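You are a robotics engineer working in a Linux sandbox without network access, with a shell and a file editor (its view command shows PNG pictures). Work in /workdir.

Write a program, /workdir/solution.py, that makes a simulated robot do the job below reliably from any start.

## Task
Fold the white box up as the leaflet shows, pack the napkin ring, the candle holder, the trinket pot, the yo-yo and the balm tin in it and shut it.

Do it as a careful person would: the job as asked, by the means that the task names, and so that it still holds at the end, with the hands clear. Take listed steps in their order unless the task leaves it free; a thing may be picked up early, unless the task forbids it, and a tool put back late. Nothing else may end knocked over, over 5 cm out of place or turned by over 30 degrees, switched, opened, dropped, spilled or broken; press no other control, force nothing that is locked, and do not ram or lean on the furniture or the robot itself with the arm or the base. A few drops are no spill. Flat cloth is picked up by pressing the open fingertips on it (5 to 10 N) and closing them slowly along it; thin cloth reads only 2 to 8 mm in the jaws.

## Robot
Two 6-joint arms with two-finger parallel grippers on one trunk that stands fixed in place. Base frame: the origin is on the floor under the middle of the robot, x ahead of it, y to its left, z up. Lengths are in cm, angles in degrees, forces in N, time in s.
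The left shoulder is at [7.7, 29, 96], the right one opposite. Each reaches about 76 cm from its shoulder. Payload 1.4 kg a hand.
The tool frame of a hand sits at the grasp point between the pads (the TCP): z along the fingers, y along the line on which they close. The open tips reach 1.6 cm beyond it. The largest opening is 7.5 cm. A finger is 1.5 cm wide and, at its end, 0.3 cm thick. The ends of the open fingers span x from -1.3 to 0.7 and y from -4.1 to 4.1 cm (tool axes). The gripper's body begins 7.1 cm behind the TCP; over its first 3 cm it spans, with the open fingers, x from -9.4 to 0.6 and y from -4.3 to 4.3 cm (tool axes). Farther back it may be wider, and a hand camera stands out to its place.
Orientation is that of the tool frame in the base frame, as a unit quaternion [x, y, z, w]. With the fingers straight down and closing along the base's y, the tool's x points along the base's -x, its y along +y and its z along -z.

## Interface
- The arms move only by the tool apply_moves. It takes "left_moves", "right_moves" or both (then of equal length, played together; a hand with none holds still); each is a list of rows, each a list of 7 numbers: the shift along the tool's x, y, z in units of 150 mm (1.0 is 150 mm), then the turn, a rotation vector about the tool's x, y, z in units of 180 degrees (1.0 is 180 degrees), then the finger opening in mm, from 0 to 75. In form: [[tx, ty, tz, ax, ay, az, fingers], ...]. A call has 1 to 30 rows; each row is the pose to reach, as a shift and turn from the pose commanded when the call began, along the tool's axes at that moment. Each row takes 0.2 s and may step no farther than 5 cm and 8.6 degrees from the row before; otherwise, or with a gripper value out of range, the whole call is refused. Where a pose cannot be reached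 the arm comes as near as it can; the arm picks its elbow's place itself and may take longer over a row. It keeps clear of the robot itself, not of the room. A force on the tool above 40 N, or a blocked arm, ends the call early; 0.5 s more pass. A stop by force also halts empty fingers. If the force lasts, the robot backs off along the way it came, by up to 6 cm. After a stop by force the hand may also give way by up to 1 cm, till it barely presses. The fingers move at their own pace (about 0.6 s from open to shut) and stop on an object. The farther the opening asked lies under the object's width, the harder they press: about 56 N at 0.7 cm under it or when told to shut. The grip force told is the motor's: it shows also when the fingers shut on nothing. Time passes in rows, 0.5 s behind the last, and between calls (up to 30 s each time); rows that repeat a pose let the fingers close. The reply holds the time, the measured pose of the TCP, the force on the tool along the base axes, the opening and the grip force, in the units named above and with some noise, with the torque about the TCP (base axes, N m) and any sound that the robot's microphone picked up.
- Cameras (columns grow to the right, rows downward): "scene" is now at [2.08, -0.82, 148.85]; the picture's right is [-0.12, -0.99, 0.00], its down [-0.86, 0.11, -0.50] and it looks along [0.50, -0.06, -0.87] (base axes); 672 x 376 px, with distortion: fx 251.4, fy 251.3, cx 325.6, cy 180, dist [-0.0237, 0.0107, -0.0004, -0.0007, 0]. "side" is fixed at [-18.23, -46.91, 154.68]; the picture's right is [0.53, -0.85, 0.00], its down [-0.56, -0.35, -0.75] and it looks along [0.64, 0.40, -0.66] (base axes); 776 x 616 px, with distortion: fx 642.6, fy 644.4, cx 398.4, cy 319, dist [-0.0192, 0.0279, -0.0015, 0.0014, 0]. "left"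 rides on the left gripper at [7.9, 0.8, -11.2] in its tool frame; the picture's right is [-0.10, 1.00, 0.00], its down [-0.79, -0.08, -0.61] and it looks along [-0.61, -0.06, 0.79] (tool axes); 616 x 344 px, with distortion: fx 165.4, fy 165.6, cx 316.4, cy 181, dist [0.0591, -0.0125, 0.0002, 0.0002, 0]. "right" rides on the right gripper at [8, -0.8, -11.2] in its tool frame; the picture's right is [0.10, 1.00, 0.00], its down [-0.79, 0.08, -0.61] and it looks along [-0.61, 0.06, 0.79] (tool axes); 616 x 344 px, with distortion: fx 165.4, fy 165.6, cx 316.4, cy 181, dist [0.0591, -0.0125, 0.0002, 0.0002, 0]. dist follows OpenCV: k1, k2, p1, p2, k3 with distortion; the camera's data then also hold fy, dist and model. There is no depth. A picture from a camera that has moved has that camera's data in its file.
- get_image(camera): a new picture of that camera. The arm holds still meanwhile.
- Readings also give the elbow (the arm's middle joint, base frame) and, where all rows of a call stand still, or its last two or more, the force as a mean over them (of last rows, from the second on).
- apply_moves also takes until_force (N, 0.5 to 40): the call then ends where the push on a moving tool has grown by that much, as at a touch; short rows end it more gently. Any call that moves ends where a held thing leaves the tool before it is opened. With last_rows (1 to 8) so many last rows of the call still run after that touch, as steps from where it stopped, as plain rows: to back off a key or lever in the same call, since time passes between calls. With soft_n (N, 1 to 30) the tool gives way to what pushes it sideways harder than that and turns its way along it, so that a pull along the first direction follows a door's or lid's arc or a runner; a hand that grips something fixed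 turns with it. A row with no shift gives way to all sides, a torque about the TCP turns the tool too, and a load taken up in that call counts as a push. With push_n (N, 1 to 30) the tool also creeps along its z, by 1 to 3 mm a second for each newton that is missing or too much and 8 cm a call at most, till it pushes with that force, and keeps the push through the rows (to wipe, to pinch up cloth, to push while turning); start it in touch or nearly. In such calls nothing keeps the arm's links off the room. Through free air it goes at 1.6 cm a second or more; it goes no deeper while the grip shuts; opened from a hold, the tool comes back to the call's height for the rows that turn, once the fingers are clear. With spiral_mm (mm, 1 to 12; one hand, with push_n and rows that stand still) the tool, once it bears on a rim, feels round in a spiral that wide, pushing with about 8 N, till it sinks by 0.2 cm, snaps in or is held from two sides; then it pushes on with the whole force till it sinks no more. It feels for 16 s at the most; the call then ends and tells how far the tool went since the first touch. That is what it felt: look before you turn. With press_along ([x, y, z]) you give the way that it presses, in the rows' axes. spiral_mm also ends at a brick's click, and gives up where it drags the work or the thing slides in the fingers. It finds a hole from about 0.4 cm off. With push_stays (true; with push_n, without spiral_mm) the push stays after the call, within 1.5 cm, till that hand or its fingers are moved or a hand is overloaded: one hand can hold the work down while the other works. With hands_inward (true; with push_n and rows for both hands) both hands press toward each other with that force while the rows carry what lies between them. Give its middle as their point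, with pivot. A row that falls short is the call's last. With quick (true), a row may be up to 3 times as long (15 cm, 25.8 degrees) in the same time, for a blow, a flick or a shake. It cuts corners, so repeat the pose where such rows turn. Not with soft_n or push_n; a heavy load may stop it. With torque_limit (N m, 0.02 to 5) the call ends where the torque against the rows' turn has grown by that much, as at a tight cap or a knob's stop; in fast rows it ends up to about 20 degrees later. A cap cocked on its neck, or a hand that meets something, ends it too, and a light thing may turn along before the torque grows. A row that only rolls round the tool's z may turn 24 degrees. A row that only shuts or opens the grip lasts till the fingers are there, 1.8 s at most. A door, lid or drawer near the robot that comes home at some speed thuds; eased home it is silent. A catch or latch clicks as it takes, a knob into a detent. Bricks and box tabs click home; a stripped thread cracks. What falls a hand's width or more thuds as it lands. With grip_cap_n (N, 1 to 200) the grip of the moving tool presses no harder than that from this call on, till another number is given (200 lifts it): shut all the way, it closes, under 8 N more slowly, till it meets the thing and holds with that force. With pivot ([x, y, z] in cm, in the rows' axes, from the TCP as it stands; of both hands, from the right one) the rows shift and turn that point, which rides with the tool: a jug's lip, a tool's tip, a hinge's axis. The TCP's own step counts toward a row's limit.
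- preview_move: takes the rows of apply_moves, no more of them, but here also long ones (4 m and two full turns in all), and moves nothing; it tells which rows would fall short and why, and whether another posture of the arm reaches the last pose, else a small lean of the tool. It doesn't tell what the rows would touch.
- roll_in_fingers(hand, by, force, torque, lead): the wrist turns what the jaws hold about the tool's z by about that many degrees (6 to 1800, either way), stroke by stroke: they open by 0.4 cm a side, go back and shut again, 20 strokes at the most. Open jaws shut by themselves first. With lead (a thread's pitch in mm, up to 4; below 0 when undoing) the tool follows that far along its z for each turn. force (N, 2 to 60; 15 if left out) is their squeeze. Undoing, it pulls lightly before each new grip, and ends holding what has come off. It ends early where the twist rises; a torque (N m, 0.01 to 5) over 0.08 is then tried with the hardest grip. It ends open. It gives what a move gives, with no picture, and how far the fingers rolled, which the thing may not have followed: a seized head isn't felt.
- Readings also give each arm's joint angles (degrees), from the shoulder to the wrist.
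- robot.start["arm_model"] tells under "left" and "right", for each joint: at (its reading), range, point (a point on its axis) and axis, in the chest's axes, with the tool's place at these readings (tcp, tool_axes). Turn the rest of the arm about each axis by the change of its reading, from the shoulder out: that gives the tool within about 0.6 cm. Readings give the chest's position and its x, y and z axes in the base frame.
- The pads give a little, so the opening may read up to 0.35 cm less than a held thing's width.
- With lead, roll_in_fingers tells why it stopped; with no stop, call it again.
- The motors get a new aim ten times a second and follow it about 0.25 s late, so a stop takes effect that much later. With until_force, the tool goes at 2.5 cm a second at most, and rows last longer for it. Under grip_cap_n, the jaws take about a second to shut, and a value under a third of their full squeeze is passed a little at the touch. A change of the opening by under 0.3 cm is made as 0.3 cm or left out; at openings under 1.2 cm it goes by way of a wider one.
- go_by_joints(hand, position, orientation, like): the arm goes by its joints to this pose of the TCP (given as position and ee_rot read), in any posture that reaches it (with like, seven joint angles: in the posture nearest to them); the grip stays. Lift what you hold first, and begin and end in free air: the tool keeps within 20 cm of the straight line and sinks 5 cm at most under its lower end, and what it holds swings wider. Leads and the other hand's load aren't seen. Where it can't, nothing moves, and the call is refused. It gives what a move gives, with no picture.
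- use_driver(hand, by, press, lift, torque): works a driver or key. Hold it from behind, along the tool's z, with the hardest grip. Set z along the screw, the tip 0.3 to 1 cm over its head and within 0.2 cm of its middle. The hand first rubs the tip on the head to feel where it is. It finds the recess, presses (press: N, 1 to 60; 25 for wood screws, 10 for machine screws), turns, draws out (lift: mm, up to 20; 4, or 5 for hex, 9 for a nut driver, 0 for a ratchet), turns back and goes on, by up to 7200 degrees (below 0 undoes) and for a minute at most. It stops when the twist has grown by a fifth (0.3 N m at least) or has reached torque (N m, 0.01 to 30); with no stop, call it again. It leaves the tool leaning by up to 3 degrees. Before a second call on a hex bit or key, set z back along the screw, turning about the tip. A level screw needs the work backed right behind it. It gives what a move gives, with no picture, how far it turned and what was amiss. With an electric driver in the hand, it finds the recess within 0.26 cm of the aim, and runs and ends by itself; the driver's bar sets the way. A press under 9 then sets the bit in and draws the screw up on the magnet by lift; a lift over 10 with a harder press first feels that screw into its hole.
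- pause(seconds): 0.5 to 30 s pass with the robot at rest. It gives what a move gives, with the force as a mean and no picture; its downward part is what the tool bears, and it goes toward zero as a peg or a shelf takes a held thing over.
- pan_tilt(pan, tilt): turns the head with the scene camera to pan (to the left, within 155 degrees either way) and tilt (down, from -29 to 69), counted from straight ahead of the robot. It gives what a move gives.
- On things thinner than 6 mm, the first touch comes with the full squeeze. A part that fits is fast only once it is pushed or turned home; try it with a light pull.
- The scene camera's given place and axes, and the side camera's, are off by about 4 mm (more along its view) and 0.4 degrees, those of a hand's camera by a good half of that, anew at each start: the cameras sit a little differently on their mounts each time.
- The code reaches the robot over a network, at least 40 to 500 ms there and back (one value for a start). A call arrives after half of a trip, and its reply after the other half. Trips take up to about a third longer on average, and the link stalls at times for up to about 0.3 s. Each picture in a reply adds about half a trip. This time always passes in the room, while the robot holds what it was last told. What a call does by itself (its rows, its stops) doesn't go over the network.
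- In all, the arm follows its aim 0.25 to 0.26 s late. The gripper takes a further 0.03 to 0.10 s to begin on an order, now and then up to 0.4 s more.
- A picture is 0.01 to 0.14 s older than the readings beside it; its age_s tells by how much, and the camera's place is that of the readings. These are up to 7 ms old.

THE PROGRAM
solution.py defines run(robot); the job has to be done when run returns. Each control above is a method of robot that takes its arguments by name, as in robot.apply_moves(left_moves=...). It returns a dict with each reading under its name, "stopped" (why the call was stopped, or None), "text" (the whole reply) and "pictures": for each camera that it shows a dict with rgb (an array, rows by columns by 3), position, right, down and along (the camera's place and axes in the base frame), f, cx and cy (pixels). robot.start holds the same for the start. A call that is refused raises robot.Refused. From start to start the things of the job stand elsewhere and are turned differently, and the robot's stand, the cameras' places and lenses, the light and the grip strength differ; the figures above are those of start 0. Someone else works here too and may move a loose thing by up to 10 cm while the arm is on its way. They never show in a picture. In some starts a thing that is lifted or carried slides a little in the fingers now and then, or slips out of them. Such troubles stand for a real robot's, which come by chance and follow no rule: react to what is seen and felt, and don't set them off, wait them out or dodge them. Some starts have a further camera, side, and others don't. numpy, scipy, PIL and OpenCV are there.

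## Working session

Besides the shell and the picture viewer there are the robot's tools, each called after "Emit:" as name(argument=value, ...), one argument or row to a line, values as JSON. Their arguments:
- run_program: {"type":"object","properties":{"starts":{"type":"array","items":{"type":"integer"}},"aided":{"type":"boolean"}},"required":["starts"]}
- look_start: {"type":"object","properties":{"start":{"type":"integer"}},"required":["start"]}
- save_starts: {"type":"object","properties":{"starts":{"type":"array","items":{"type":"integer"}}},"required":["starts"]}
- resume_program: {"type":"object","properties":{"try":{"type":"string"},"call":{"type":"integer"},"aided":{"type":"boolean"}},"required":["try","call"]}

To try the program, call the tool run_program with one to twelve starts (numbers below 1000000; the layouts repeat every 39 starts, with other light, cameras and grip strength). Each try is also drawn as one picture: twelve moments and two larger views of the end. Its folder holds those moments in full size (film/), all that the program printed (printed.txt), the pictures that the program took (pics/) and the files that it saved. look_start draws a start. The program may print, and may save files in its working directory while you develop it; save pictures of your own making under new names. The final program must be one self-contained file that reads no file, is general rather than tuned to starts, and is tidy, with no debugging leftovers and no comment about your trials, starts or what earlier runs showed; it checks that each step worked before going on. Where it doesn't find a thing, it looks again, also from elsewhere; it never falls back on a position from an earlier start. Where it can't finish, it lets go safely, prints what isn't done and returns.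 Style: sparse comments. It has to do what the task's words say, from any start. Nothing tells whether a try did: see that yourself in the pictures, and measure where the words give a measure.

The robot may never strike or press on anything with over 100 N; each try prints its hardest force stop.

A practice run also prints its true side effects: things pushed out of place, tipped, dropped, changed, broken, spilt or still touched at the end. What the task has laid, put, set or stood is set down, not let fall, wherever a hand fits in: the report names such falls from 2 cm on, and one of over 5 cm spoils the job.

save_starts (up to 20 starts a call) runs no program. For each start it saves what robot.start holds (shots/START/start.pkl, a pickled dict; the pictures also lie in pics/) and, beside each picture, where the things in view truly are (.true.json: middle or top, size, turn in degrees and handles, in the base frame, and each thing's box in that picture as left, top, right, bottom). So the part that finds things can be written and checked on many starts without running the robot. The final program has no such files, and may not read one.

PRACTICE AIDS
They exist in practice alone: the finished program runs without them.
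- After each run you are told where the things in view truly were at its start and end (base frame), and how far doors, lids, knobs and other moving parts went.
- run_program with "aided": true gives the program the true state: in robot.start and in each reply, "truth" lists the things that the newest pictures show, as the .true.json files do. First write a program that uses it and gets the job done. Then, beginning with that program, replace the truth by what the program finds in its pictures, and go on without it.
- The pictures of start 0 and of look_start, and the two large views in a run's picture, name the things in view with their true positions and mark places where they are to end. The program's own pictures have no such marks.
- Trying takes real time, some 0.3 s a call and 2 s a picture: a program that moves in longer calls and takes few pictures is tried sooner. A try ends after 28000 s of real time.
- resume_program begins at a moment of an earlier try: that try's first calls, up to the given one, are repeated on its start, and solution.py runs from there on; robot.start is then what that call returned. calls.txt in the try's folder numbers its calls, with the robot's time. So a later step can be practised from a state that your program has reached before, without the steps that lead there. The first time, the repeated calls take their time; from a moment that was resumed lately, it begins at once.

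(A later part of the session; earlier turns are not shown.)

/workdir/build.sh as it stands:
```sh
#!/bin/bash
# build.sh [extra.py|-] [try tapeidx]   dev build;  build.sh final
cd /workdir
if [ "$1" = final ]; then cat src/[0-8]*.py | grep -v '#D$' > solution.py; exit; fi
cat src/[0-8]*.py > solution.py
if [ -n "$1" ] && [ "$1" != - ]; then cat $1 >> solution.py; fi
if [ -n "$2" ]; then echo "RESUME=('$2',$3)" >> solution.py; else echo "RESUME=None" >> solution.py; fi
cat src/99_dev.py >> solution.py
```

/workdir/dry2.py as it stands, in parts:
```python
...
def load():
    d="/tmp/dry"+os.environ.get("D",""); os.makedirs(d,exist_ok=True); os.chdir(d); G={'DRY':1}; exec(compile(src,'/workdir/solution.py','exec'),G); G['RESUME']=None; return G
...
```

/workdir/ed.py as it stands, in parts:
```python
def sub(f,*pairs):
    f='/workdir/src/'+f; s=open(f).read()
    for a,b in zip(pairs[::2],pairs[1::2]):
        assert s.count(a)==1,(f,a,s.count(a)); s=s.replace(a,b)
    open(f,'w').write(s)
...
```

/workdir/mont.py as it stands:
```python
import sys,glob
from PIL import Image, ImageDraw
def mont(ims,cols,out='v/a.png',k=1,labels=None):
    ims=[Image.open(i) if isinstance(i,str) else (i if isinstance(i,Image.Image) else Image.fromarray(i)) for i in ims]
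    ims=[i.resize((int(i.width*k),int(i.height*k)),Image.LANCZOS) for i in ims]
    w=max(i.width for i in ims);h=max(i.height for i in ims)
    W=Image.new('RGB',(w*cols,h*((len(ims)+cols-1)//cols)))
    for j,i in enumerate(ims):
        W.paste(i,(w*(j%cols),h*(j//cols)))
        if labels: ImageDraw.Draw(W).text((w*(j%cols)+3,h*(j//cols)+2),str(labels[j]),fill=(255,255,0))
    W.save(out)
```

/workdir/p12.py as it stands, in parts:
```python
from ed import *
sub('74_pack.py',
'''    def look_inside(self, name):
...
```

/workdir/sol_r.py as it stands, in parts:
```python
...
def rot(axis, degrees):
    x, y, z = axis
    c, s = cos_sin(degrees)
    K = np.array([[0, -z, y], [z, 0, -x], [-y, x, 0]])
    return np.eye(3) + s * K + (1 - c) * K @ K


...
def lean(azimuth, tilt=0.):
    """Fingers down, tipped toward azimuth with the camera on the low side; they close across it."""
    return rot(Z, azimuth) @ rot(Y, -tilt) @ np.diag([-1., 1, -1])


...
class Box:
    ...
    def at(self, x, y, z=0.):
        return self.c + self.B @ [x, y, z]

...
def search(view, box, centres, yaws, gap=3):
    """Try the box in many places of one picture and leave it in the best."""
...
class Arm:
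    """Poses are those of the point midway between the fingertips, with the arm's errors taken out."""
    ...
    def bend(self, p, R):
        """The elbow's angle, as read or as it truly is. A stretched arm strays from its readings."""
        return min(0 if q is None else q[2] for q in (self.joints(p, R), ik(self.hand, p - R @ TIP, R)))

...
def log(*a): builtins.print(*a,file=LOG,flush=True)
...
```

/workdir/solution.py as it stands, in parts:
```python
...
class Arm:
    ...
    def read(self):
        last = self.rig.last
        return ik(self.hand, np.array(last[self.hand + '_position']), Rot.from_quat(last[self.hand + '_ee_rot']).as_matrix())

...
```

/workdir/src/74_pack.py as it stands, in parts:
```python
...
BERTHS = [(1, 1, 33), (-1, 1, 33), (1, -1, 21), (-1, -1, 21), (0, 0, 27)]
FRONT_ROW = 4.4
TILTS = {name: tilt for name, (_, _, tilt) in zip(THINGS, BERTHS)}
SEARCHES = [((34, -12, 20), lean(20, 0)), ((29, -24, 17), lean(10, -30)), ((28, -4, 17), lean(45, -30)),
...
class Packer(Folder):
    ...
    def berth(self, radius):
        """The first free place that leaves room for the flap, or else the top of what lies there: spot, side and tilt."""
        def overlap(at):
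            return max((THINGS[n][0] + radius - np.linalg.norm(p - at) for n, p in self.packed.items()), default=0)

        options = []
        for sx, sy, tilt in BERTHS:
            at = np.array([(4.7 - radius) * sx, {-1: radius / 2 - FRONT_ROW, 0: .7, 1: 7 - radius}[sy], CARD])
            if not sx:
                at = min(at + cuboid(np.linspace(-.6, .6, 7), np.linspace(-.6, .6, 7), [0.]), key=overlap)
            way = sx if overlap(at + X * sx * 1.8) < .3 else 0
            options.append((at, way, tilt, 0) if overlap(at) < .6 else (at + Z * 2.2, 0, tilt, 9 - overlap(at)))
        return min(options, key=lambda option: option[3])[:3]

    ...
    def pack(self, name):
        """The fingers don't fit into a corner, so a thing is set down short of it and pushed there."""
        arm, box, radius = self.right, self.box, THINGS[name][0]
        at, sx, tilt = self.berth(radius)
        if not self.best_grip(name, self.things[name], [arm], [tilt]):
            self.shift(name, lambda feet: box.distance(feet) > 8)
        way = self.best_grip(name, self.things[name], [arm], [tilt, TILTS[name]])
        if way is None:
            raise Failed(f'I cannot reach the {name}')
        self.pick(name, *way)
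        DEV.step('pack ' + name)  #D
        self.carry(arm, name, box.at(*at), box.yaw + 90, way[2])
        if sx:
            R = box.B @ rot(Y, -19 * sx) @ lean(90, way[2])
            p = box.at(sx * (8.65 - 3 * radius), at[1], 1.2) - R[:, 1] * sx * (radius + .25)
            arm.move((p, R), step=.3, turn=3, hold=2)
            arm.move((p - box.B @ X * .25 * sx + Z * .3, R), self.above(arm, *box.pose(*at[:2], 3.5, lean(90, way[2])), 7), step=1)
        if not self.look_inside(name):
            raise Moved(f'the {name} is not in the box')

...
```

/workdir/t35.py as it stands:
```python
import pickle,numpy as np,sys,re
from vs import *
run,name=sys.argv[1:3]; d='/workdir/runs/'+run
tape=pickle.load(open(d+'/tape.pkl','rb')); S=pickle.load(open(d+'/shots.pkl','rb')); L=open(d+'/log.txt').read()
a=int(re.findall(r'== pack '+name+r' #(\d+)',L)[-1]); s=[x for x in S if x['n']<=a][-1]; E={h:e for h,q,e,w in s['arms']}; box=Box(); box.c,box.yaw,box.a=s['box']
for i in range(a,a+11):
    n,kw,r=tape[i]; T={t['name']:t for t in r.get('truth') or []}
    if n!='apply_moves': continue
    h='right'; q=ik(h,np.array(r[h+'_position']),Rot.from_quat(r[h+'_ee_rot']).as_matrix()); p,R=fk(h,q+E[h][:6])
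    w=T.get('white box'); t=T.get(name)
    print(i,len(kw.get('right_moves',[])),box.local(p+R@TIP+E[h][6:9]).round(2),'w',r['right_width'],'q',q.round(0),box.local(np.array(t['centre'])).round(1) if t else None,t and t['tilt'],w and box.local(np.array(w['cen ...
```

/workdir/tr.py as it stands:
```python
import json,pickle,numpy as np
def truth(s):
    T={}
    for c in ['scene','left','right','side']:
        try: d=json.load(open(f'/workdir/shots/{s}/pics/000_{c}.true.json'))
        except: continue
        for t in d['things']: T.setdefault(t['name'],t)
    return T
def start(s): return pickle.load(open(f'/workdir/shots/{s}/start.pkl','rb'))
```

Emit:
resume_program(
  try="078_start1087",
  call=473,
  aided=true,
)

```text
start 1087: the program ran to its end; ended at 1317 s after 321 calls; force stops 0; side effects: none; picture: runs/079_start1087/film.png
truly, at the start (base frame, cm): white box middle [44.3, 30.8, 74.1], turned -1.0 degrees; napkin ring middle [28.8, -3.5, 75.0], turned -80.0 degrees; white box inside top [44.3, 31.0, 74.3], turned -1.0 degrees; candle holder middle [41.5, 3.2, 75.0], turned 162.0 degrees; trinket pot middle [43.5, -12.8, 75.1], turned -63.0 degrees; yo-yo middle [54.7, -2.9, 75.1], turned 76.0 degrees; balm tin middle [57.2, 7.7, 74.9], turned 5.0 degrees; white box left front ear middle [33.8, 20.5, 74.1], turned to -0.0 degrees (shut 90.0, open 0.0); white box left side middle [34.1, 31.0, 74.1], turned to -0.0 degrees (shut 90.0, open 0.0); white box front wall middle [44.0, 20.3, 74.1], turned to -0.0 degrees (shut 90.0, open 0.0); white box wall top middle [43.9, 17.4, 74.1], turned to -0.0 degrees (shut 90.0, open 0.0); white box inner wall middle [43.9, 14.6, 74.1], turned to -0.0 degrees (shut 90.0,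 open 0.0); white box left back ear middle [34.3, 41.5, 74.1], turned to 0.0 degrees (shut 90.0, open 0.0); white box back wall middle [44.5, 41.3, 74.1], turned to -0.0 degrees (shut 90.0, open 0.0); white box right front ear middle [54.2, 20.0, 74.1], turned to -0.0 degrees (shut 90.0, open 0.0); white box right side middle [54.5, 30.5, 74.1], turned to -0.0 degrees (shut 90.0, open 0.0)
truly, at the end (base frame, cm): white box middle [39.1, -2.6, 74.1], turned -1.0 degrees; napkin ring middle [35.0, -5.6, 75.3], turned -47.0 degrees; white box inside top [39.1, -2.4, 74.3], turned -1.0 degrees; candle holder middle [42.8, -6.1, 75.3], turned -161.0 degrees; trinket pot middle [40.2, -1.6, 75.4], turned 2.0 degrees; yo-yo middle [35.2, -0.1, 75.4], turned 141.0 degrees; balm tin middle [42.9, 2.2, 75.2], turned 14.0 degrees; white box wall top middle [39.0, -10.2, 79.2], turned to 91.6 degrees (shut 90.0, open 0.0); white box left front ear middle [34.2, -10.1, 76.7], turned to 89.6 degrees (shut 90.0, open 0.0); white box front wall middle [38.9, -10.5, 76.7], turned to 89.4 degrees (shut 90.0, open 0.0); white box inner wall middle [39.0, -9.8, 76.7], turned to 87.6 degrees (shut 90.0, open 0.0); white box lid flap middle [39.0, -9.4, 77.1], turned to 86.9 degrees (shut 90.0, open 0.0)
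truly, parts that move: white box left front ear turns from 90 (shut) to 0 (open) degrees: -0 at the start, -66.6 to 165.5 on the way, 89.6 at the end; white box left side turns from 90 (shut) to 0 (open) degrees: -0 at the start, -0 to 157.6 on the way, 89.3 at the end; white box front wall turns from 90 (shut) to 0 (open) degrees: -0 at the start, -0.7 to 90.5 on the way, 89.4 at the end; white box wall top turns from 90 (shut) to 0 (open) degrees: -0 at the start, -0.7 to 92.8 on the way, 91.6 at the end; white box inner wall turns from 90 (shut) to 0 (open) degrees: -0 at the start, -0 to 126.8 on the way, 87.6 at the end; white box left back ear turns from 90 (shut) to 0 (open) degrees: 0 at the start, -66.6 to 163.4 on the way, 89.5 at the end; white box back wall turns from 90 (shut) to 0 (open) degrees: -0 at the start, -0.2 to 90.5 on the way, 89 at the end; white box right front ear turns from 90 (shut) to 0 (open) degrees: -0 at the start, -74.3 to 164.9 on the way, 89.6 at the end
The box is folded, packed and shut.
```

```bash
cd /workdir; sed -n '/== pack yo-yo/,+14p' runs/079_start1087/log.txt | cut -c1-150;  sed -n '/== sweep flap/,/== lift/p' runs/079_start1087/log.txt | tail -n +10 | cut -c1-160; python3 t35.py 079_start1087 yo-yo
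```

```text
== pack yo-yo #506 t=828 real=889
     carry | r [ 13.43 -14.42   4.21] e[ 0.26  0.16 -0.09] F[6.0, 3.0, -2.6] w4.92 16.1 
     carry | r [-2.39  4.38  7.77] e[-0.19 -0.12  0.07] F[-6.6, -5.7, -0.5] w4.92 16.0 
     carry | r [-2.4   4.49  2.41] e[-0.2  -0.01 -0.09] F[-0.2, -0.2, 1.1] w4.92 14.7 
   #510 down yo-yo [37.33 13.13 74.3 ] 0.00 err [0.03 0.23] in box [-2.4  4.6  1.4] tilt 1
   #516 look r 0.96/132 moved 0.46 [39.34  8.34] 0.6 err [-0.06  0.34] -0.4
   #516 inside yo-yo [35.41 10.7  74.3 ] 0.79 err [0.01 0.3 ] in box [-3.96  2.47  1.3 ] tilt 0
   #516 inside balm tin [42.89 13.18 74.3 ] 0.82 err [-0.01  0.58] in box [3.58 4.54 1.1 ] tilt 0
== pick candle holder right 35 21 #516 t=845 real=909
   #518 right candle holder [36.7  -8.54 74.  ] 0.86 err [0.1  0.06] in box [ -3.09 -16.55   0.9 ] tilt 0
     gripped | r [ -2.6  -16.86   1.01] e[ 0.21 -0.01 -0.09] F[-3.6, -1.2, 2.9] w5.3 10.6 
== pack candle holder #521 t=855 real=917
     carry | r [ -1.94 -14.46   4.25] e[ 0.03  0.14 -0.05] F[-4.1, -2.7, 0.2] w5.3 10.4 
     carry | r [ 1.93 -3.89  7.78] e[-0.07  0.06  0.08] F[-5.5, -4.3, -0.7] w5.3 10.5 
     carry | r [ 1.9  -3.81  2.46] e[-0.1   0.14 -0.04] F[0.4, 0.4, 0.8] w5.3 10.8 
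     scan flap 48 support 32
   #681 look l 0.97/129 moved 0.30 [38.79 -2.97] -1.2 err [-0.01  0.23] -0.2 | flap 48 (49.7)
   #686 look r 0.98/179 moved 0.19 [38.65 -3.04] -1.1 err [-0.15  0.16] -0.1
   #686 inside balm tin [42.34  1.69 74.3 ] 0.83 err [-0.06  0.29] in box [3.52 4.66 1.1 ] tilt 0
   #686 inside yo-yo [34.8  -0.57 74.3 ] 0.75 err [-0.1   0.13] in box [-3.94  2.43  1.3 ] tilt 0
   #686 inside candle holder [42.18 -6.71 74.3 ] 0.33 err [-0.32  0.39] in box [ 3.77 -3.83  1.2 ] tilt 0
   #686 inside napkin ring [34.38 -6.86 74.3 ] 0.53 err [-0.32  0.24] in box [-4.03 -3.97  1.2 ] tilt 0
   #686 inside trinket pot [39.26 -2.75 74.3 ] 0.59 err [-0.34 -0.15] in box [0.79 0.61 1.3 ] tilt 0
== push off 2.0 -7.5 #686 t=1116 real=1256
   #688 look r 0.99/149 moved 0.53 [38.83 -3.45] -1.4 err [ 0.03 -0.25] -0.4
     down front 89.5 rim 85.9 inner 93.2 | r [ 1.97 -7.52  1.39] e[-0.03  0.03 -0.01] F[-0.6, 1.1, 2.9] w1.2 0.0 
     open front 89.5 rim 85.9 inner 93.2 | r [ 1.95 -7.57  1.26] e[-0.05 -0.02 -0.14] F[0.7, 0.5, 0.6] w2.9 0.0 
   #696 look r 0.98/175 moved 0.42 [38.63 -3.19] -1.1 err [-0.17  0.11] -0.1
   #696 inside balm tin [42.31  1.54 74.3 ] 0.81 err [-0.09  0.34] in box [3.52 4.56 1.1 ] tilt 0
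   #696 inside yo-yo [34.77 -0.72 74.3 ] 0.78 err [-0.13  0.08] in box [-3.94  2.43  1.3 ] tilt 0
   #696 inside candle holder [42.47 -6.27 74.3 ] 0.56 err [-0.23  0.33] in box [ 3.96 -3.23  1.2 ] tilt 0
   #696 inside napkin ring [34.36 -7.02 74.3 ] 0.53 err [-0.34  0.18] in box [-4.03 -3.97  1.2 ] tilt 0
   #696 inside trinket pot [39.53 -2.91 74.3 ] 0.63 err [-0.07 -0.21] in box [0.79 0.61 1.3 ] tilt 0
== push off -2.6 -7.5 #696 t=1134 real=1271
   #698 look r 0.96/257 moved 0.30 [38.74 -3.42] -0.9 err [-0.06 -0.12] 0.1
     down front 89.5 rim 85.2 inner 94.0 | r [-2.72 -7.55  1.32] e[-0.12  0.   -0.08] F[-1.4, -0.2, 2.6] w1.18 0.0 
     open front 89.5 rim 85.2 inner 94.0 | r [-2.69 -7.56  1.28] e[-0.09 -0.01 -0.12] F[-2.9, -0.3, 1.8] w2.88 0.1 
   #706 look r 0.98/174 moved 0.17 [38.75 -3.35] -1.2 err [-0.05  0.05] -0.2
   #706 inside balm tin [42.45  1.37 74.3 ] 0.84 err [0.05 0.17] in box [3.52 4.66 1.1 ] tilt 0
   #706 inside yo-yo [34.9  -0.86 74.3 ] 0.78 err [ 0.   -0.06] in box [-3.94  2.53  1.3 ] tilt 0
   #706 inside candle holder [42.58 -6.43 74.3 ] 0.57 err [-0.12  0.17] in box [ 3.96 -3.13  1.2 ] tilt 0
   #706 inside napkin ring [34.79 -5.96 74.3 ] 0.66 err [0.09 0.34] in box [-4.05 -2.97  1.2 ] tilt 0
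   #706 inside trinket pot [39.66 -3.07 74.3 ] 0.68 err [ 0.06 -0.27] in box [0.79 0.61 1.3 ] tilt 0
== push off 7.7 -0.9 #706 t=1152 real=1288
   #708 look r 0.86/203 moved 0.35 [38.93 -3.13] -1.0 err [0.13 0.27] 0.0
     down front 89.5 rim 85.2 inner 94.0 | r [ 7.64 -0.95  1.42] e[-0.01 -0.05  0.02] F[-3.0, -1.2, 0.8] w0.55 0.1 
     open front 89.5 rim 85.2 inner 94.0 | r [ 7.7  -0.93  1.36] e[ 0.05 -0.03 -0.04] F[-6.2, -2.7, 1.5] w2.04 0.1 
   #716 look r 0.98/172 moved 0.30 [38.7  -3.19] -1.2 err [-0.1   0.21] -0.2
   #716 inside balm tin [42.4   1.54 74.3 ] 0.84 err [-0.    0.34] in box [3.52 4.66 1.1 ] tilt 0
   #716 inside yo-yo [34.85 -0.71 74.3 ] 0.81 err [-0.05  0.09] in box [-3.94  2.53  1.3 ] tilt 0
   #716 inside candle holder [42.23 -6.56 74.3 ] 0.58 err [-0.27  0.14] in box [ 3.76 -3.23  1.2 ] tilt 0
   #716 inside napkin ring [34.44 -6.1  74.3 ] 0.62 err [-0.26  0.2 ] in box [-4.05 -2.97  1.2 ] tilt 0
   #716 inside trinket pot [39.6  -2.91 74.3 ] 0.67 err [ 0.1  -0.11] in box [0.69 0.61 1.3 ] tilt 0
== tow 39.0 -1.5 #716 t=1166 real=1301
   #718 look r 0.93/254 moved 0.34 [38.83 -3.45] -1.0 err [ 0.03 -0.05] -0.0
     pinched front 89.6 rim 85.2 inner 95.3 | r [-1.91 -7.55  3.57] e[ 0.09  0.   -0.03] F[-2.0, -1.2, 2.2] w0.91 18.3 
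   #722 look s 0.98/258 moved 0.33 [38.83 -3.14] -0.9 err [0.03 0.26] 0.1
     towed front 89.6 rim 85.2 inner 95.3 | r [-2.02 -7.96  3.69] e[-0.01 -0.1   0.09] F[-3.4, -3.4, 0.3] w0.91 18.7 
   #724 look s 0.98/249 moved 0.32 [39.04 -1.79] -0.1 err [0.04 0.31] -0.1
== steady right 0.8999999999999934 0.29999999999999605 #727 t=1183 real=1321
   #729 look r 0.98/152 moved 0.23 [39.   -1.95] -0.4 err [-0.    0.15] -0.4
     holds | r [0.83 0.24 2.58] e[-0.07 -0.06 -0.39] F[-4.1, -4.6, 20.7] w0.0 42.4 
== lift #732 t=1191 real=1328
506 7 [ 14.48 -16.     1.  ] w 4.92 q [23. 57. 76. 23. 88. -2.] [ 14.4 -16.1   1.1] 0 [ 0.2 -0.3  0.1]
507 5 [ 13.43 -14.42   4.21] w 4.92 q [25. 53. 76. 26. 86. -5.] [ 13.4 -14.6   4.2] 0 [ 0.2 -0.3  0.1]
508 17 [-2.39  4.38  7.77] w 4.92 q [ 46.  54.  65.  45.  67. -39.] [-2.2  4.2  7.8] 1 [ 0.2 -0.3  0.1]
509 5 [-2.4   4.49  2.41] w 4.92 q [ 46.  59.  68.  37.  67. -39.] [-2.2  4.3  2.5] 1 [ 0.2 -0.3  0.1]
510 5 [-2.29  4.4   1.35] w 4.92 q [ 46.  60.  68.  36.  67. -39.] [-2.2  4.3  1.5] 1 [ 0.2 -0.3  0.1]
511 4 [-2.25  4.46  1.28] w 5.52 q [ 46.  60.  69.  35.  67. -39.] [-2.2  4.3  1.4] 0 [ 0.2 -0.3  0.1]
512 9 [-3.87  4.15  1.8 ] w 5.52 q [ 43.  76.  36.  66.  53. -38.] [-2.1  4.3  1.4] 0 [ 0.2 -0.3  0.1]
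513 6 [-2.21  4.59  7.33] w 5.52 q [ 46.  54.  65.  44.  66. -39.] [-4.1  1.8  1.4] 0 [-0.1 -0.6  0.1]
514 1 [-1.9   4.51  9.04] w 5.52 q [ 46.  53.  63.  47.  67. -39.] [-4.1  1.8  1.4] 0 [-0.1 -0.6  0.1]
515 4 [ 0.21 -0.02 10.87] w 7.49 q [ 42.  52.  58.  58.  68. -45.] [-4.1  1.8  1.4] 0 [-0.1 -0.6  0.1]
```

```bash
cd /workdir; cat > t36.py <<'EOF'
from vs import *
import pickle
F=pickle.load(open('/workdir/truefit.pkl','rb'))
class R_: last={'right_width':7,'right_position':[32.49,-52.72,95.21],'right_ee_rot':[0.004,1,-0.005,0.002]}
a=Arm(R_,'right'); box=Box()
for k in (34,15,18,30,25,33,0,4,7):
    if (k,'right') not in F: continue
    a.error=F[k,'right'][0]; out=[]
    for cy in (8,11):
      for tilt in (33,40,45):
        box.c=np.array([39.5,cy,74.]); R=rot(Y,19)@lean(90,tilt); p=box.at(-1.15,4.5,1.2)+R[:,1]*2.75
        out.append(f'{a.bend(p,R):.0f}')
      out.append('|')
    print(k,*out)
EOF
python3 t36.py
```

```text
34 39 57 67 | 0 45 57 |
15 62 74 82 | 50 65 74 |
18 62 74 82 | 50 65 74 |
30 62 74 82 | 50 65 74 |
25 53 67 75 | 37 57 67 |
33 53 67 75 | 37 57 67 |
0 57 70 78 | 43 60 70 |
4 62 74 82 | 50 65 74 |
7 61 74 81 | 49 65 73 |
```

```bash
cd /workdir; cat > p13.py <<'EOF'
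from ed import *
sub('74_pack.py',
"""            R = box.B @ rot(Y, -19 * sx) @ lean(90, way[2])
            p = box.at(sx * (8.65 - 3 * radius), at[1], 1.2) - R[:, 1] * sx * (radius + .25)
""","""            for tilt in way[2] + np.arange(0, 13, 3):
                R = box.B @ rot(Y, -19 * sx) @ lean(90, tilt)
                p = box.at(sx * (8.65 - 3 * radius), at[1], 1.2) - R[:, 1] * sx * (radius + .25)
                if arm.bend(p, R) > 55:
                    break
""","radius / 2 - FRONT_ROW","radius / 2 - 4.4","FRONT_ROW = 4.4\n","")
EOF
python3 p13.py; ./build.sh; D=a ERR=own timeout 550 python3 dry3.py 34 30 2>&1 | tail -3; cat src/10_kin.py src/30_see.py
```

```text
34 y 17.5 tows 3 dry ok, t= 1092 shifts 4 drags 1
30 y 21.0 tows 2 dry ok, t= 1093 shifts 3 drags 1
# ---------------------------------------------------------------- kinematics

SIDE = {'left': 1, 'right': -1}
LIMITS = np.array([[-148, 173], [-88, 118], [25, 175], [-87, 87], [2, 178], [-118, 118.]])
AHEAD = np.array([0, 20, 85, 75, 90, 0.])
FLANGE = np.array([[0, 0, 1.], [0, 1, 0], [-1, 0, 0]])
TIP = Z * 1.6


def unit(v):
    return np.asarray(v, float) / np.linalg.norm(v)


def cos_sin(degrees):
    return math.cos(math.radians(degrees)), math.sin(math.radians(degrees))


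def rot(axis, degrees):
    x, y, z = axis
    c, s = cos_sin(degrees)
    K = np.array([[0, -z, y], [z, 0, -x], [-y, x, 0]])
    return np.eye(3) + s * K + (1 - c) * K @ K


def turned(vector):
    return Rot.from_rotvec(np.radians(vector)).as_matrix()


def turn_of(R):
    return np.degrees(Rot.from_matrix(R).as_rotvec())


def lean(azimuth, tilt=0.):
    """Fingers down, tipped toward azimuth with the camera on the low side; they close across it."""
    return rot(Z, azimuth) @ rot(Y, -tilt) @ np.diag([-1., 1, -1])


def roll(degrees, tilt=0.):
    """Fingers closing along y, their tips swung toward +y."""
    return rot(X, degrees) @ lean(0, tilt)


def chain(hand, q):
    """The TCP's pose, and each joint's place and axis."""
    s = SIDE[hand]
    A = rot(Z, -s * q[0])
    B, C, D = (A @ rot(Y, a) for a in (q[1], q[1] + q[2] - 90, q[1] + q[2] + q[3] - 90))
    E = D @ rot(Z, s * (q[4] - 90)) @ rot(X, -s * q[5])
    base = np.array([6, 30. * s, 96])
    joints = np.cumsum([base, A[:, 0] * 2, B[:, 2] * 26.4, C @ [24.5, 0, 6], D[:, 0] * 7.4, np.zeros(3)], 0)
    axes = np.array([-s * Z, A[:, 1], A[:, 1], A[:, 1], s * D[:, 2], -s * E[:, 0]])
    return joints[5] + E @ [16.63, 0, -4.4], E @ FLANGE, joints, axes


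def fk(hand, q):
    return chain(hand, q)[:2]


def ik(hand, p, R):
    s = SIDE[hand]
    w = p - R @ [4.4, 0, 16.63] - [6, 30 * s, 96]
    swing = math.atan2(w[1], w[0])
    M = rot(Z, -math.degrees(swing)) @ R @ FLANGE.T
    pitch = math.atan2(-M[2, 0], M[0, 0])
    r, z = math.hypot(w[0], w[1]) - 2 - 7.4 * math.cos(pitch), w[2] + 7.4 * math.sin(pitch)
    span = math.hypot(r, z)
    c = (26.4 ** 2 + span ** 2 - 24.5 ** 2 - 6 ** 2) / (2 * 26.4 * span)
    if abs(c) > 1:
        return None
    upper = math.atan2(r, z) - math.acos(c)
    fore = math.atan2(26.4 * math.cos(upper) - z, r - 26.4 * math.sin(upper)) + math.atan2(6, 24.5)
    yaw, spin = math.asin(np.clip(M[1, 0], -1, 1)), math.atan2(-M[1, 2], M[1, 1])
    return np.degrees([-s * swing, upper, fore - upper, pitch - fore, s * yaw, -s * spin]) + [0, 0, 90, 0, 90, 0]


def slack_in_joints(q):
    return -np.inf if q is None else min((q - LIMITS[:, 0]).min(), (LIMITS[:, 1] - q).min())


# ---------------------------------------------------------------- seeing

def cuboid(*spans):
    return np.stack(np.meshgrid(*spans), -1).reshape(-1, 3)


def tube(a, b, r):
    d = unit(np.subtract(b, a))
    u = unit(np.cross(d, [.3, .5, .8]))
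    turn = np.linspace(0, 2 * np.pi, 10, endpoint=False)[:, None]
    ring = r * (u * np.cos(turn) + np.cross(d, u) * np.sin(turn))
    return np.concatenate([ring + p for p in np.linspace(a, b, 6)])


FINGER = np.array([[x, y, 1.6 - h] for h in (0, .7, 1.4, 2.2, 3.2, 4.4, 5.7, 7.1, 8.7)
                   for x in np.linspace(.75, max(-9.2, -.7 - 1.2 * h), 2 + int(h)) for y in (0, min(2.8, .35 + .345 * h))])
PLATFORM = cuboid(np.linspace(-10, 15.3, 6), np.linspace(-42, 42, 12), (83.5, 89))


def arm_parts(hand, q, width):
    """Convex lumps that together cover an arm."""
    p, R, joints, axes = chain(hand, q)
    side = SIDE[hand]
    finger = FINGER + Y * width / 2
    tool = [finger, finger * [1, -1, 1], cuboid(np.linspace(-9.4, .8, 6), (-4.6, 0, 4.6), (-10.5, -7.1)),
            tube((-4.4, 0, -10), (-4.4, 0, -21), 3.6),
            cuboid((6.6, 10.2), (.8 * side - 1.8, .8 * side + 1.8), (-13.8, -10.2)),
            tube((-1, 0, -15), (8, .8 * side, -12.5), 1)]
    elbow = joints[2]
    bend = elbow + rot(Z, -side * q[0]) @ rot(Y, q[1] + q[2] - 90) @ [2, 0, 6]
    links = [tube(joints[1] - Z * 6, elbow, 3.8), tube(elbow * 1.4 - bend * .4, bend * 1.4 - elbow * .4, 4.8),
             tube(bend, joints[3], 3.6), tube(joints[3], joints[4], 3.6), tube(joints[4], joints[4] + side * axes[4] * 9, 3.3)]
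    return [part @ R.T + p for part in tool] + links


class View:
    """A picture, its camera's pose and what the robot itself hides in it."""

    def __init__(self, picture, p, R, slack, parts=()):
        self.rgb = picture['rgb'].astype(np.float32)
        self.p, self.R, self.slack = p, R, np.repeat(slack, 3)
        self.f = np.array([picture['f'], picture.get('fy', picture['f'])])
        self.centre = np.array([picture['cx'], picture['cy']])
        self.dist = np.array(picture.get('dist', np.zeros(5)), float)
        red, green, blue = np.moveaxis(cv2.blur(self.rgb, (5, 5)), 2, 0) + 1
        brown = (red > 1.35 * blue) & (red > 1.12 * green) & (red < 1.8 * green) & (red > 50)
        self.wood = np.median(self.rgb[brown], 0) if brown.sum() > 500 else np.array([130., 90, 62])
        # zero on wood, lit or shaded, and about one on lit card
        pale = self.rgb[..., 2] / self.wood[2] - self.rgb[..., 0] / self.wood[0]
        self.pale = cv2.GaussianBlur(pale, (0, 0), .7) / 1.4
        red, green, blue = np.moveaxis(np.log((self.rgb + 4) / (self.wood + 4)), 2, 0)
        self.tint = cv2.GaussianBlur(np.dstack([red - green, blue - green, green]).astype(np.float32), (0, 0), .6)
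        self.hidden = np.zeros(pale.shape, np.uint8)
        for part in parts:
            uv, ok = self.project(part)
            if ok.sum() > 2:
                cv2.fillConvexPoly(self.hidden, cv2.convexHull(uv[ok].astype(np.int32)), 1)
        self.hidden = cv2.dilate(self.hidden, np.ones((7, 7), np.uint8))
        self.hidden[:2] = self.hidden[-2:] = self.hidden[:, :2] = self.hidden[:, -2:] = 1

    def project(self, P):
        Q = (P - self.p) @ self.R
        xy = Q[..., :2] / np.maximum(Q[..., 2:], 1e-3)
        r = np.sum(xy ** 2, -1, keepdims=True)
        ok = (Q[..., 2] > 1) & (r[..., 0] < 12)
        k1, k2, p1, p2, k3 = self.dist
        r = np.minimum(r, 4.5)
        t = np.array([p2, p1])
        bent = xy * (1 + k1 * r + k2 * r ** 2 + k3 * r ** 3 + 2 * (xy @ t)[..., None]) + t * r
        return np.clip(bent * self.f + self.centre, -2000, 2000), ok

    def shows(self, P):
        uv, ok = self.project(P)
        h, w = self.hidden.shape
        i = np.clip(np.rint(uv), 0, [w - 1, h - 1]).astype(int)
        return uv, ok & (self.hidden[i[..., 1], i[..., 0]] == 0)

    def sample(self, uv, image=None):
        image = self.pale if image is None else image
        return map_coordinates(image, [uv[..., 1], uv[..., 0]], order=1, mode='nearest')

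    def nudge(self, step):
        self.p = self.p + step[:3]
        self.R = turned(step[3:]) @ self.R

    def tints(self, P):
        """Redness, blueness and brightness beside the table's at these points, and which of them the picture shows."""
        uv, ok = self.shows(P)
        return np.stack([self.sample(uv, plane) for plane in np.moveaxis(self.tint, 2, 0)], -1), ok


def likeness(tints, tint, spread):
    return np.exp(-np.sum(((tints - tint) / spread) ** 2, -1) / 2)


def build_outline():
    """Points along all panel edges: panel, place, direction, and whether it is a crease."""
    rows, walls = [], np.zeros((len(PANELS), 10, 3))
    for k, (name, (parent, at, axis, poly)) in enumerate(PANELS.items()):
        poly = np.array(poly)
        hull = ConvexHull(poly).equations
        walls[k, :len(hull)] = hull
        for a, b in zip(poly, np.roll(poly, -1, 0)):
            length = np.linalg.norm(b - a)
            along = (b - a) / length
            for t in np.arange(.3, length - .25, .45):
                p = a + along * t
                on = lambda at, axis: abs((p - at) @ [axis[1], -axis[0]]) < .01
                crease = parent is not None and on(at, axis)
                if crease or not any(v[0] == name and on(v[1], v[2]) for v in PANELS.values()):
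                    rows.append([k, *p, 0, *along, 0, crease])
    rows = np.array(rows)
    return rows[:, 0].astype(int), rows[:, 1:4], rows[:, 4:7], rows[:, 7] > 0, walls


EDGE_PANEL, EDGE_AT, EDGE_ALONG, EDGE_CREASE, PANEL_WALLS = build_outline()


def lineage(name):
    return [] if name == 'floor' else [name] + lineage(PANELS[name][0])


MOVED_BY = np.array([[hinge in lineage(name) for hinge in NAMES] for name in NAMES])


def moved_by(hinges):
    return MOVED_BY[:, [NAMES.index(name) for name in hinges]].any(1)


def card_along(origin, P, Rs, ts):
    """How far along the rays through P each panel is met, with P at 1."""
    o = np.einsum('kij,ki->kj', Rs, origin - ts)
    d = np.einsum('kij,ni->nkj', Rs, P - origin)
    t = -o[:, 2] / np.where(abs(d[..., 2]) < 1e-9, 1e-9, d[..., 2])
    xy = o[:, :2] + t[..., None] * d[..., :2]
    within = (np.einsum('nkj,kej->nke', xy, PANEL_WALLS[..., :2]) + PANEL_WALLS[..., 2]).max(2) <= 1e-6
    return np.where(within & (t > 0), t, np.inf)


def edges_in_view(view, frames, only=None, masked=True):
    """Where the picture should step down from card: panel, point, pixel, outward normal, and whether to the table."""
    Rs, ts = (np.array([frames[n][i] for n in NAMES]) for i in (0, 1))
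    pick = np.ones(len(EDGE_PANEL), bool) if only is None else only[EDGE_PANEL]
    k, crease = EDGE_PANEL[pick], EDGE_CREASE[pick]
    mid = np.einsum('nij,nj->ni', Rs[k], EDGE_AT[pick]) + ts[k]
    along = np.einsum('nij,nj->ni', Rs[k], EDGE_ALONG[pick])
    ray = mid - view.p
    depth = np.linalg.norm(ray, axis=1, keepdims=True)
    face = -Rs[k, :, 2] * np.sign(np.sum(Rs[k, :, 2] * ray, 1, keepdims=True))
    outward = np.cross(along, Rs[k, :, 2])
    across = np.cross(ray, along)
    across *= np.sign(np.sum(across * outward, 1, keepdims=True)) / (np.linalg.norm(across, axis=1, keepdims=True) + 1e-9)
    pixel = depth / view.f[0]
    P = mid + CARD / 2 * np.where(crease[:, None], across, face)
    inner = card_along(view.p, mid - across * pixel * 1.2, Rs, ts)
    outer = card_along(view.p, mid + across * (pixel * 2 + .15), Rs, ts).min(1)
    outer[crease] = np.minimum(outer[crease], card_along(view.p, (mid + across * .3)[crease], Rs, ts).min(1))
    own = inner[np.arange(len(k)), k]
    bare = np.isinf(outer) & np.isfinite(own) & (inner.min(1) > np.where(np.isfinite(own), own, 0) - .35 / depth[:, 0])
    # against other card only a cut edge shows, as a dark strip
    strip = ~crease & (-np.sum(outward * ray, 1) > .5 * depth[:, 0]) & np.isfinite(outer) & (outer > 1 + 1 / depth[:, 0])
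    strip &= np.where(k[:, None] == np.arange(len(NAMES)), np.inf, inner).min(1) > 1 - .1 / depth[:, 0]
    k, P, along, across, bare = (np.r_[a[bare | strip & np.isfinite(own)], b[strip]] for a, b in (
        (k, k), (P, mid - CARD / 2 * face), (along, along), (across, -across), (bare, bare)))
    uv, ok = view.shows(P) if masked else view.project(P)
    n = (view.project(P + .05 * along)[0] - uv)[:, ::-1] * [1, -1]
    n *= np.sign(np.sum(n * (view.project(P + .05 * across)[0] - uv), 1, keepdims=True))
    n /= np.linalg.norm(n, axis=1, keepdims=True) + 1e-9
    return k[ok], P[ok], uv[ok], n[ok], bare[ok]


def nearest_steps(view, uv, n, reach):
    """Offset along each normal to the best step down, and its height."""
    s = np.arange(-reach - 2, reach + 2.01, .5)
    line = view.sample(uv[:, None] + s[:, None] * n[:, None])
    step, s = line[:, :-4] - line[:, 4:], s[2:-2]
    peak = (step[:, 1:-1] >= step[:, :-2]) & (step[:, 1:-1] > step[:, 2:])
    merit = np.where(peak, np.minimum(step[:, 1:-1], .35) * np.exp(-(s[1:-1] / reach) ** 2), 0)
    i, j = np.arange(len(uv)), merit.argmax(1) + 1
    a, b, c = step[i, j - 1], step[i, j], step[i, j + 1]
    return s[j] + .25 * np.clip((a - c) / np.minimum(a - 2 * b + c, -1e-6), -1, 1), b * (merit.max(1, initial=0) > 0)


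def fit(views, box, play, reaches, only=None):
    """Move box, creases and cameras till the edges lie on the pictures.

    play: how unsure x, y, yaw and each crease are. Returns the share and count of
    matched edge points, and the information matrix.
    """
    sure = np.concatenate([play] + [v.slack for v in views]) ** -2.
    total = np.zeros(len(sure))
    for reach in reaches:
        frames = box.frames()
        axes = np.array([frames[n][0] @ PANELS[n][2] for n in NAMES[1:]])
        pivots = np.array([box.on(n, *PANELS[n][1]) for n in NAMES[1:]])
        H, g, matched, expected = np.diag(sure), -sure * total, 0, 1
        for i, view in enumerate(views):
            k, P, uv, n, bare = edges_in_view(view, frames, only)
            off, height = nearest_steps(view, uv, n, reach)
            D = np.stack([np.sum((view.project(P + .01 * e)[0] - uv) * n, 1) for e in (X, Y, Z)], 1) * 100
            J = np.zeros((len(P), len(sure)))
            J[:, :2], J[:, 2] = D[:, :2], np.radians(np.cross(P - box.c, D)[:, 2])
            J[:, 3:17] = np.radians(np.sum(np.cross(P[:, None] - pivots, D[:, None]) * axes, 2)) * MOVED_BY[k, 1:]
            J[:, 17 + 6 * i:23 + 6 * i] = -np.c_[D, np.radians(np.cross(P - view.p, D))]
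            w = np.clip((height - .05) / .25, 0, 1) / (1 + (off / max(.5, reach / 3)) ** 2) / max(1, reach / 3) ** 2
            H, g = H + J.T * w @ J, g + J.T @ (w * off)
            found = (abs(off) < 1.2) & (height > .07)
            matched, expected = matched + found.sum(), expected + np.sum(found | bare)
        step = np.linalg.solve(H, g)
        total += step
        box.c, box.yaw = box.c + [*step[:2], 0], box.yaw + step[2]
        for name, d in zip(NAMES[1:], step[3:17]):
            box.a[name] += d
        for view, d in zip(views, step[17:].reshape(-1, 6)):
            view.nudge(d)
    return matched / expected, matched, H


def scan(views, box, name, low, high, only):
    """The crease angle that the pictures support best, and that support."""
    angles = np.arange(low, high + 1, 2.)
    support = np.zeros(len(angles))
    for i, a in enumerate(angles):
        frames = box.frames(**{name: a})
        for view in views:
            uv, n = edges_in_view(view, frames, only)[2:4]
            step = view.sample(uv - n) - view.sample(uv + n)
            support[i] += np.sum(np.clip(step / .2, -.3, 1) - .2)
    return angles[support.argmax()], support.max()


def outline_support(views, box):
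    """How many more points of the box's outline the pictures show than not."""
    support = 0
    for view in views:
        _, _, uv, n, bare = edges_in_view(view, box.frames())
        off, height = nearest_steps(view, uv[bare], n[bare], 2)
        support += np.sum(np.where((abs(off) < 1.2) & (height > .07), 1, -1))
    return support


def search(view, box, centres, yaws, gap=3):
    """Try the box in many places of one picture and leave it in the best."""
    soft = np.clip(cv2.GaussianBlur(view.pale, (0, 0), gap / 3) / .35, 0, 1)
    best = -np.inf, box.c, box.yaw
    for box.yaw in yaws:
        _, P, _, n, _ = edges_in_view(view, box.frames(), masked=False)
        P, n = P[::len(P) // 80 + 1], n[::len(P) // 80 + 1] * gap
        uv, ok = view.shows(P + (centres - box.c)[:, None])
        score = np.mean((view.sample(uv - n, soft) - view.sample(uv + n, soft) - .15) * ok, 1)
        best = max(best, (score.max(), centres[score.argmax()], box.yaw), key=lambda b: b[0])
    score, box.c, box.yaw = best
    return score


def places(x, y, half_x, half_y, step):
    return cuboid(np.arange(x - half_x, x + half_x + .01, step), np.arange(y - half_y, y + half_y + .01, step), [TABLE])


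def straighten(view, box):
    """The view from a camera of unknown error, turned till the box fits; also what fit returns."""
    soft = np.clip(cv2.GaussianBlur(view.pale, (0, 0), 2.5) / .35, 0, 1)
    turns = cuboid(np.arange(-12, 12.1, 1.5), np.arange(-12, 12.1, 1.5), np.arange(-9, 10, 3)) @ view.R.T
    _, P, uv, n, _ = edges_in_view(view, box.frames(), masked=False)
    pick = np.flatnonzero((abs(uv - view.centre) < view.centre + 40).all(1))[::3]
    pivot = view.p + view.R[:, 1] * 8
    uv, ok = view.shows((P[pick] - pivot) @ turned(turns) + pivot)
    score = np.sum((view.sample(uv - 5 * n[pick], soft) - view.sample(uv + 5 * n[pick], soft) - .15) * ok, 1) / (ok.sum(1) + 20)
    best = None
    for turn in [np.zeros(3), *turns[np.argsort(-score)[:24:2]]]:
        trial = copy.copy(view)
        trial.slack = np.repeat([1.5, 4.], 3)
        trial.nudge(np.r_[(turned(turn) - np.eye(3)) @ (view.p - pivot), turn])
        result = trial, *fit([trial], copy.deepcopy(box), np.r_[.01, .01, .01, np.full(14, .2)], [14, 11, 9, 6, 4, 3, 2, 2])
        if best is None or result[1] > best[1]:
            best = result
        if best[1] > .88:
            break
    return best
```

```bash
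cd /workdir; ./build.sh final; wc solution.py; grep -n -E "DEV|log\(|truth|pickle|open\(" solution.py; python3 -m pyflakes solution.py 2>&1 | head; python3 - <<'EOF'
import ast,collections
src=open('/workdir/solution.py').read(); t=ast.parse(src)
# unused locals / args
for f in ast.walk(t):
    if isinstance(f,ast.FunctionDef):
        st={n.id for n in ast.walk(f) if isinstance(n,ast.Name) and isinstance(n.ctx,ast.Store)}|{a.arg for a in f.args.args+f.args.kwonlyargs}|{h.name for h in ast.walk(f) if isinstance(h,ast.ExceptHandler) and h.name}
        ld={n.id for n in ast.walk(f) if isinstance(n,ast.Name) and isinstance(n.ctx,ast.Load)}
        u=st-ld-{'_','self'}
        if u: print(f.name,f.lineno,u)
names=collections.Counter(n.id for n in ast.walk(t) if isinstance(n,ast.Name) and isinstance(n.ctx,ast.Load))+collections.Counter(n.attr for n in ast.walk(t) if isinstance(n,ast.Attribute) and isinstance(n.ctx,ast.Load))
for n in ast.walk(t):
    if isinstance(n,(ast.FunctionDef,ast.ClassDef)) and not names[n.name] and not n.name.startswith('__'): print('unused def',n.name)
    if isinstance(n,ast.Attribute) and isinstance(n.ctx,ast.Store) and not names[n.attr]: print('unused attr',n.attr,n.lineno)
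for n in t.body:
    if isinstance(n,ast.Assign):
        for m in ast.walk(n.targets[0]):
            if isinstance(m,ast.Name) and not names[m.id]: print('unused global',m.id)
    if isinstance(n,(ast.Import,ast.ImportFrom)):
        for a in n.names:
            if not names[a.asname or a.name]: print('unused import',a.name)
print(max(map(len,src.splitlines())), sum(len(l)>130 for l in src.splitlines()))
EOF
grep -n "^$" -A2 solution.py | awk 'BEGIN{c=0} /^[0-9]+[:-]$/{c++; if(c>2) print "blank run at",$0; next} {c=0}' | head; awk 'length>132{print FILENAME":"FNR": "length}' solution.py
```

```text
 1908 12173 94573 solution.py
247:        red, green, blue = np.moveaxis(np.log((self.rgb + 4) / (self.wood + 4)), 2, 0)
python3.13: No module named pyflakes
recover 688 {'why'}
look 831 {'attempt', 'support'}
142 18
solution.py:483: 134
solution.py:542: 140
solution.py:641: 135
solution.py:693: 133
solution.py:842: 140
solution.py:1179: 142
solution.py:1201: 137
solution.py:1234: 138
solution.py:1425: 135
solution.py:1695: 137
solution.py:1696: 136
solution.py:1755: 134
solution.py:1895: 136
```

```bash
cd /workdir; cat > t37.py <<'EOF'
import pickle,numpy as np,sys,glob,re
for d in sorted(sum((glob.glob(f'/workdir/runs/{a}_*') for a in sys.argv[1:]),[])):
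    try: tape=pickle.load(open(d+'/tape.pkl','rb'))
    except Exception: continue
    L=open(d+'/log.txt').read(); m=re.search(r'== lift #(\d+)',L); m2=re.search(r'== press #(\d+)',L)
    if not m or not m2: continue
    T={};o=[]
    for i,(n,kw,r) in enumerate(tape):
        for t in r.get('truth') or []: T[t['name'][10:]]=t.get('now')
        if i in(int(m.group(1)),int(m2.group(1))): o.append((T['left lid wing'],T['right lid wing'],T['lid flap']))
    print(d[-13:],*o,re.findall(r'\| (wing . \d+) ',L)[-2:], [re.findall(r'^ +(\d+) est (\d+) f \S+ wing . (\S+)',b,re.M)[-1] for b in re.findall(r'== sweep wing.*?(?===)',L,re.S) if ' est ' in b][-2:],'BLOCK' if 'under the lid' in L else '')
EOF
python3 t37.py 074 075 076 078
```

```text
/074_start118 (96.4, 95.0, 50.0) (95.9, 94.7, 87.7) ['wing R 14', 'wing R 95'] [('174', '173', '172.0'), ('174', '172', '172.0')] 
/074_start124 (92.5, 97.3, 51.3) (92.5, 97.0, 88.9) ['wing R 26', 'wing R 96'] [('172', '171', '172.0'), ('174', '172', '172.0')] 
/074_start126 (93.4, 92.8, 50.6) (93.3, 91.1, 91.3) ['wing R 19', 'wing R 92'] [('174', '170', '172.0'), ('174', '172', '172.0')] 
/074_start127 (93.1, 95.5, 50.6) (93.0, 95.4, 90.7) ['wing R 23', 'wing R 95'] [('174', '173', '172.0'), ('174', '173', '172.0')] 
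/074_start130 (93.8, 93.6, 50.6) (93.6, 93.4, 88.7) ['wing R 18', 'wing R 93'] [('174', '171', '172.0'), ('174', '172', '172.0')] 
/074_start132 (93.8, 92.8, 49.2) (93.8, 92.7, 94.8) ['wing R 18', 'wing R 92'] [('174', '172', '172.0'), ('174', '171', '172.0')] 
/074_start135 (92.8, 97.0, 51.0) (92.8, 96.9, 94.8) ['wing R 29', 'wing R 97'] [('117', '50', '24.8'), ('174', '171', '172.0')] 
/074_start138 (92.8, 94.0, 50.0) (92.7, 93.9, 89.0) ['wing R 14', 'wing R 93'] [('174', '172', '172.0'), ('174', '171', '172.0')] 
/074_start142 (90.7, 93.3, 47.9) (90.7, 93.2, 93.9) ['wing R 19', 'wing R 93'] [('174', '172', '172.0'), ('174', '173', '172.0')] 
/074_start149 (94.7, 95.2, 48.8) (94.5, 95.0, 90.6) ['wing R 18', 'wing R 95'] [('174', '171', '172.0'), ('174', '173', '172.0')] 
/074_start153 (96.1, 94.2, 51.2) (96.0, 94.1, 89.1) ['wing R 18', 'wing R 94'] [('174', '171', '172.0'), ('174', '171', '172.0')] 
/075_start157 (94.8, 94.9, 50.0) (94.5, 94.6, 87.5) ['wing R 14', 'wing R 94'] [('174', '169', '172.0'), ('170', '169', '172.0')] 
/075_start158 (92.8, 93.4, 51.1) (92.7, 93.3, 93.5) ['wing R 18', 'wing R 93'] [('174', '173', '172.0'), ('174', '173', '172.0')] 
/075_start160 (95.0, 93.9, 49.9) (94.8, 93.8, 87.7) ['wing R 19', 'wing R 94'] [('174', '170', '172.0'), ('174', '172', '172.0')] 
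/075_start163 (95.7, 96.1, 52.0) (95.6, 95.9, 89.4) ['wing R 18', 'wing R 95'] [('174', '171', '172.0'), ('174', '172', '172.0')] 
/075_start168 (90.7, 91.2, 48.5) (90.5, 90.8, 89.7) ['wing R 18', 'wing R 91'] [('174', '170', '172.0'), ('169', '172', '172.0')] 
/075_start171 (90.3, 91.9, 46.8) (90.2, 91.9, 92.6) ['wing R 17', 'wing R 92'] [('172', '169', '169.7'), ('173', '173', '172.0')] 
/075_start174 (93.9, 91.5, 55.5) (93.8, 91.4, 94.2) ['wing R 24', 'wing R 91'] [('172', '172', '172.0'), ('153', '180', '171.6')] 
/075_start180 (91.5, 94.2, 48.4) (91.4, 94.0, 89.7) ['wing R 18', 'wing R 94'] [('174', '171', '172.0'), ('174', '172', '172.0')] 
/075_start181 (95.5, 94.7, 50.3) (95.4, 94.6, 90.9) ['wing R 18', 'wing R 94'] [('174', '172', '172.0'), ('174', '172', '172.0')] 
/075_start186 (94.3, 102.8, 49.2) (94.2, 102.6, 93.3) ['wing R 24', 'wing R 102'] [('178', '176', '24.9'), ('181', '170', '172.0')] BLOCK
/075_start188 (92.2, 94.2, 47.7) (92.1, 94.1, 94.4) ['wing R 24', 'wing R 94'] [('170', '170', '169.6'), ('174', '172', '172.0')] 
/075_start190 (95.7, 94.7, 53.3) (94.4, 94.6, 89.6) ['wing R 19', 'wing R 94'] [('174', '172', '172.0'), ('174', '172', '172.0')] 
076_start1005 (93.7, 91.3, 49.3) (93.2, 91.2, 88.2) ['wing R 15', 'wing R 91'] [('173', '169', '172.0'), ('164', '180', '170.5')] 
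076_start1009 (90.9, 93.3, 49.9) (90.8, 93.2, 92.1) ['wing R 15', 'wing R 93'] [('174', '172', '172.0'), ('174', '173', '172.0')] 
076_start1029 (91.5, 92.5, 50.4) (91.4, 92.5, 92.9) ['wing R 20', 'wing R 92'] [('174', '172', '172.0'), ('174', '171', '172.0')] 
076_start1032 (93.5, 97.3, 47.6) (93.4, 96.9, 89.6) ['wing R 23', 'wing R 97'] [('173', '171', '172.0'), ('174', '170', '172.0')] 
076_start1071 (92.5, 95.4, 50.4) (92.4, 95.3, 93.1) ['wing R 26', 'wing R 95'] [('116', '53', '37.5'), ('174', '170', '172.0')] 
076_start1083 (92.5, 93.7, 51.3) (92.4, 93.3, 89.4) ['wing R 43', 'wing R 93'] [('102', '86', '89.7'), ('174', '169', '172.0')] 
076_start1110 (94.3, 94.8, 50.4) (94.2, 94.8, 96.1) ['wing R 19', 'wing R 94'] [('174', '173', '172.0'), ('171', '169', '172.0')] BLOCK
078_start1048 (90.4, 94.2, 49.4) (90.3, 94.1, 91.6) ['wing R 23', 'wing R 94'] [('174', '172', '172.0'), ('174', '171', '172.0')] 
078_start1068 (94.5, 96.9, 51.5) (94.4, 96.7, 93.3) ['wing R 25', 'wing R 96'] [('174', '172', '172.0'), ('174', '171', '172.0')] 
078_start1087 (93.8, 92.7, 49.6) (91.8, 92.6, 89.9) ['wing R 19', 'wing R 92'] [('174', '170', '172.0'), ('174', '170', '172.0')] 
078_start1107 (92.1, 94.7, 49.1) (92.0, 94.6, 94.6) ['wing R 18', 'wing R 94'] [('174', '174', '172.0'), ('174', '172', '172.0')] BLOCK
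078_start1122 (92.1, 97.5, 51.0) (92.0, 97.0, 88.8) ['wing R 24', 'wing R 97'] [('171', '168', '172.0'), ('174', '169', '172.0')] 
078_start1149 (95.2, 94.2, 51.0) (95.1, 94.1, 94.3) ['wing R 18', 'wing R 93'] [('174', '173', '172.0'), ('174', '172', '172.0')] 
078_start1161 (95.6, 96.9, 48.6) (95.5, 96.7, 94.3) ['wing R 14', 'wing R 96'] [('174', '170', '172.0'), ('173', '171', '172.0')] 
078_start1188 (94.0, 93.3, 52.6) (93.9, 93.2, 93.9) ['wing R 14', 'wing R 93'] [('174', '172', '172.0'), ('170', '170', '172.0')] 
```

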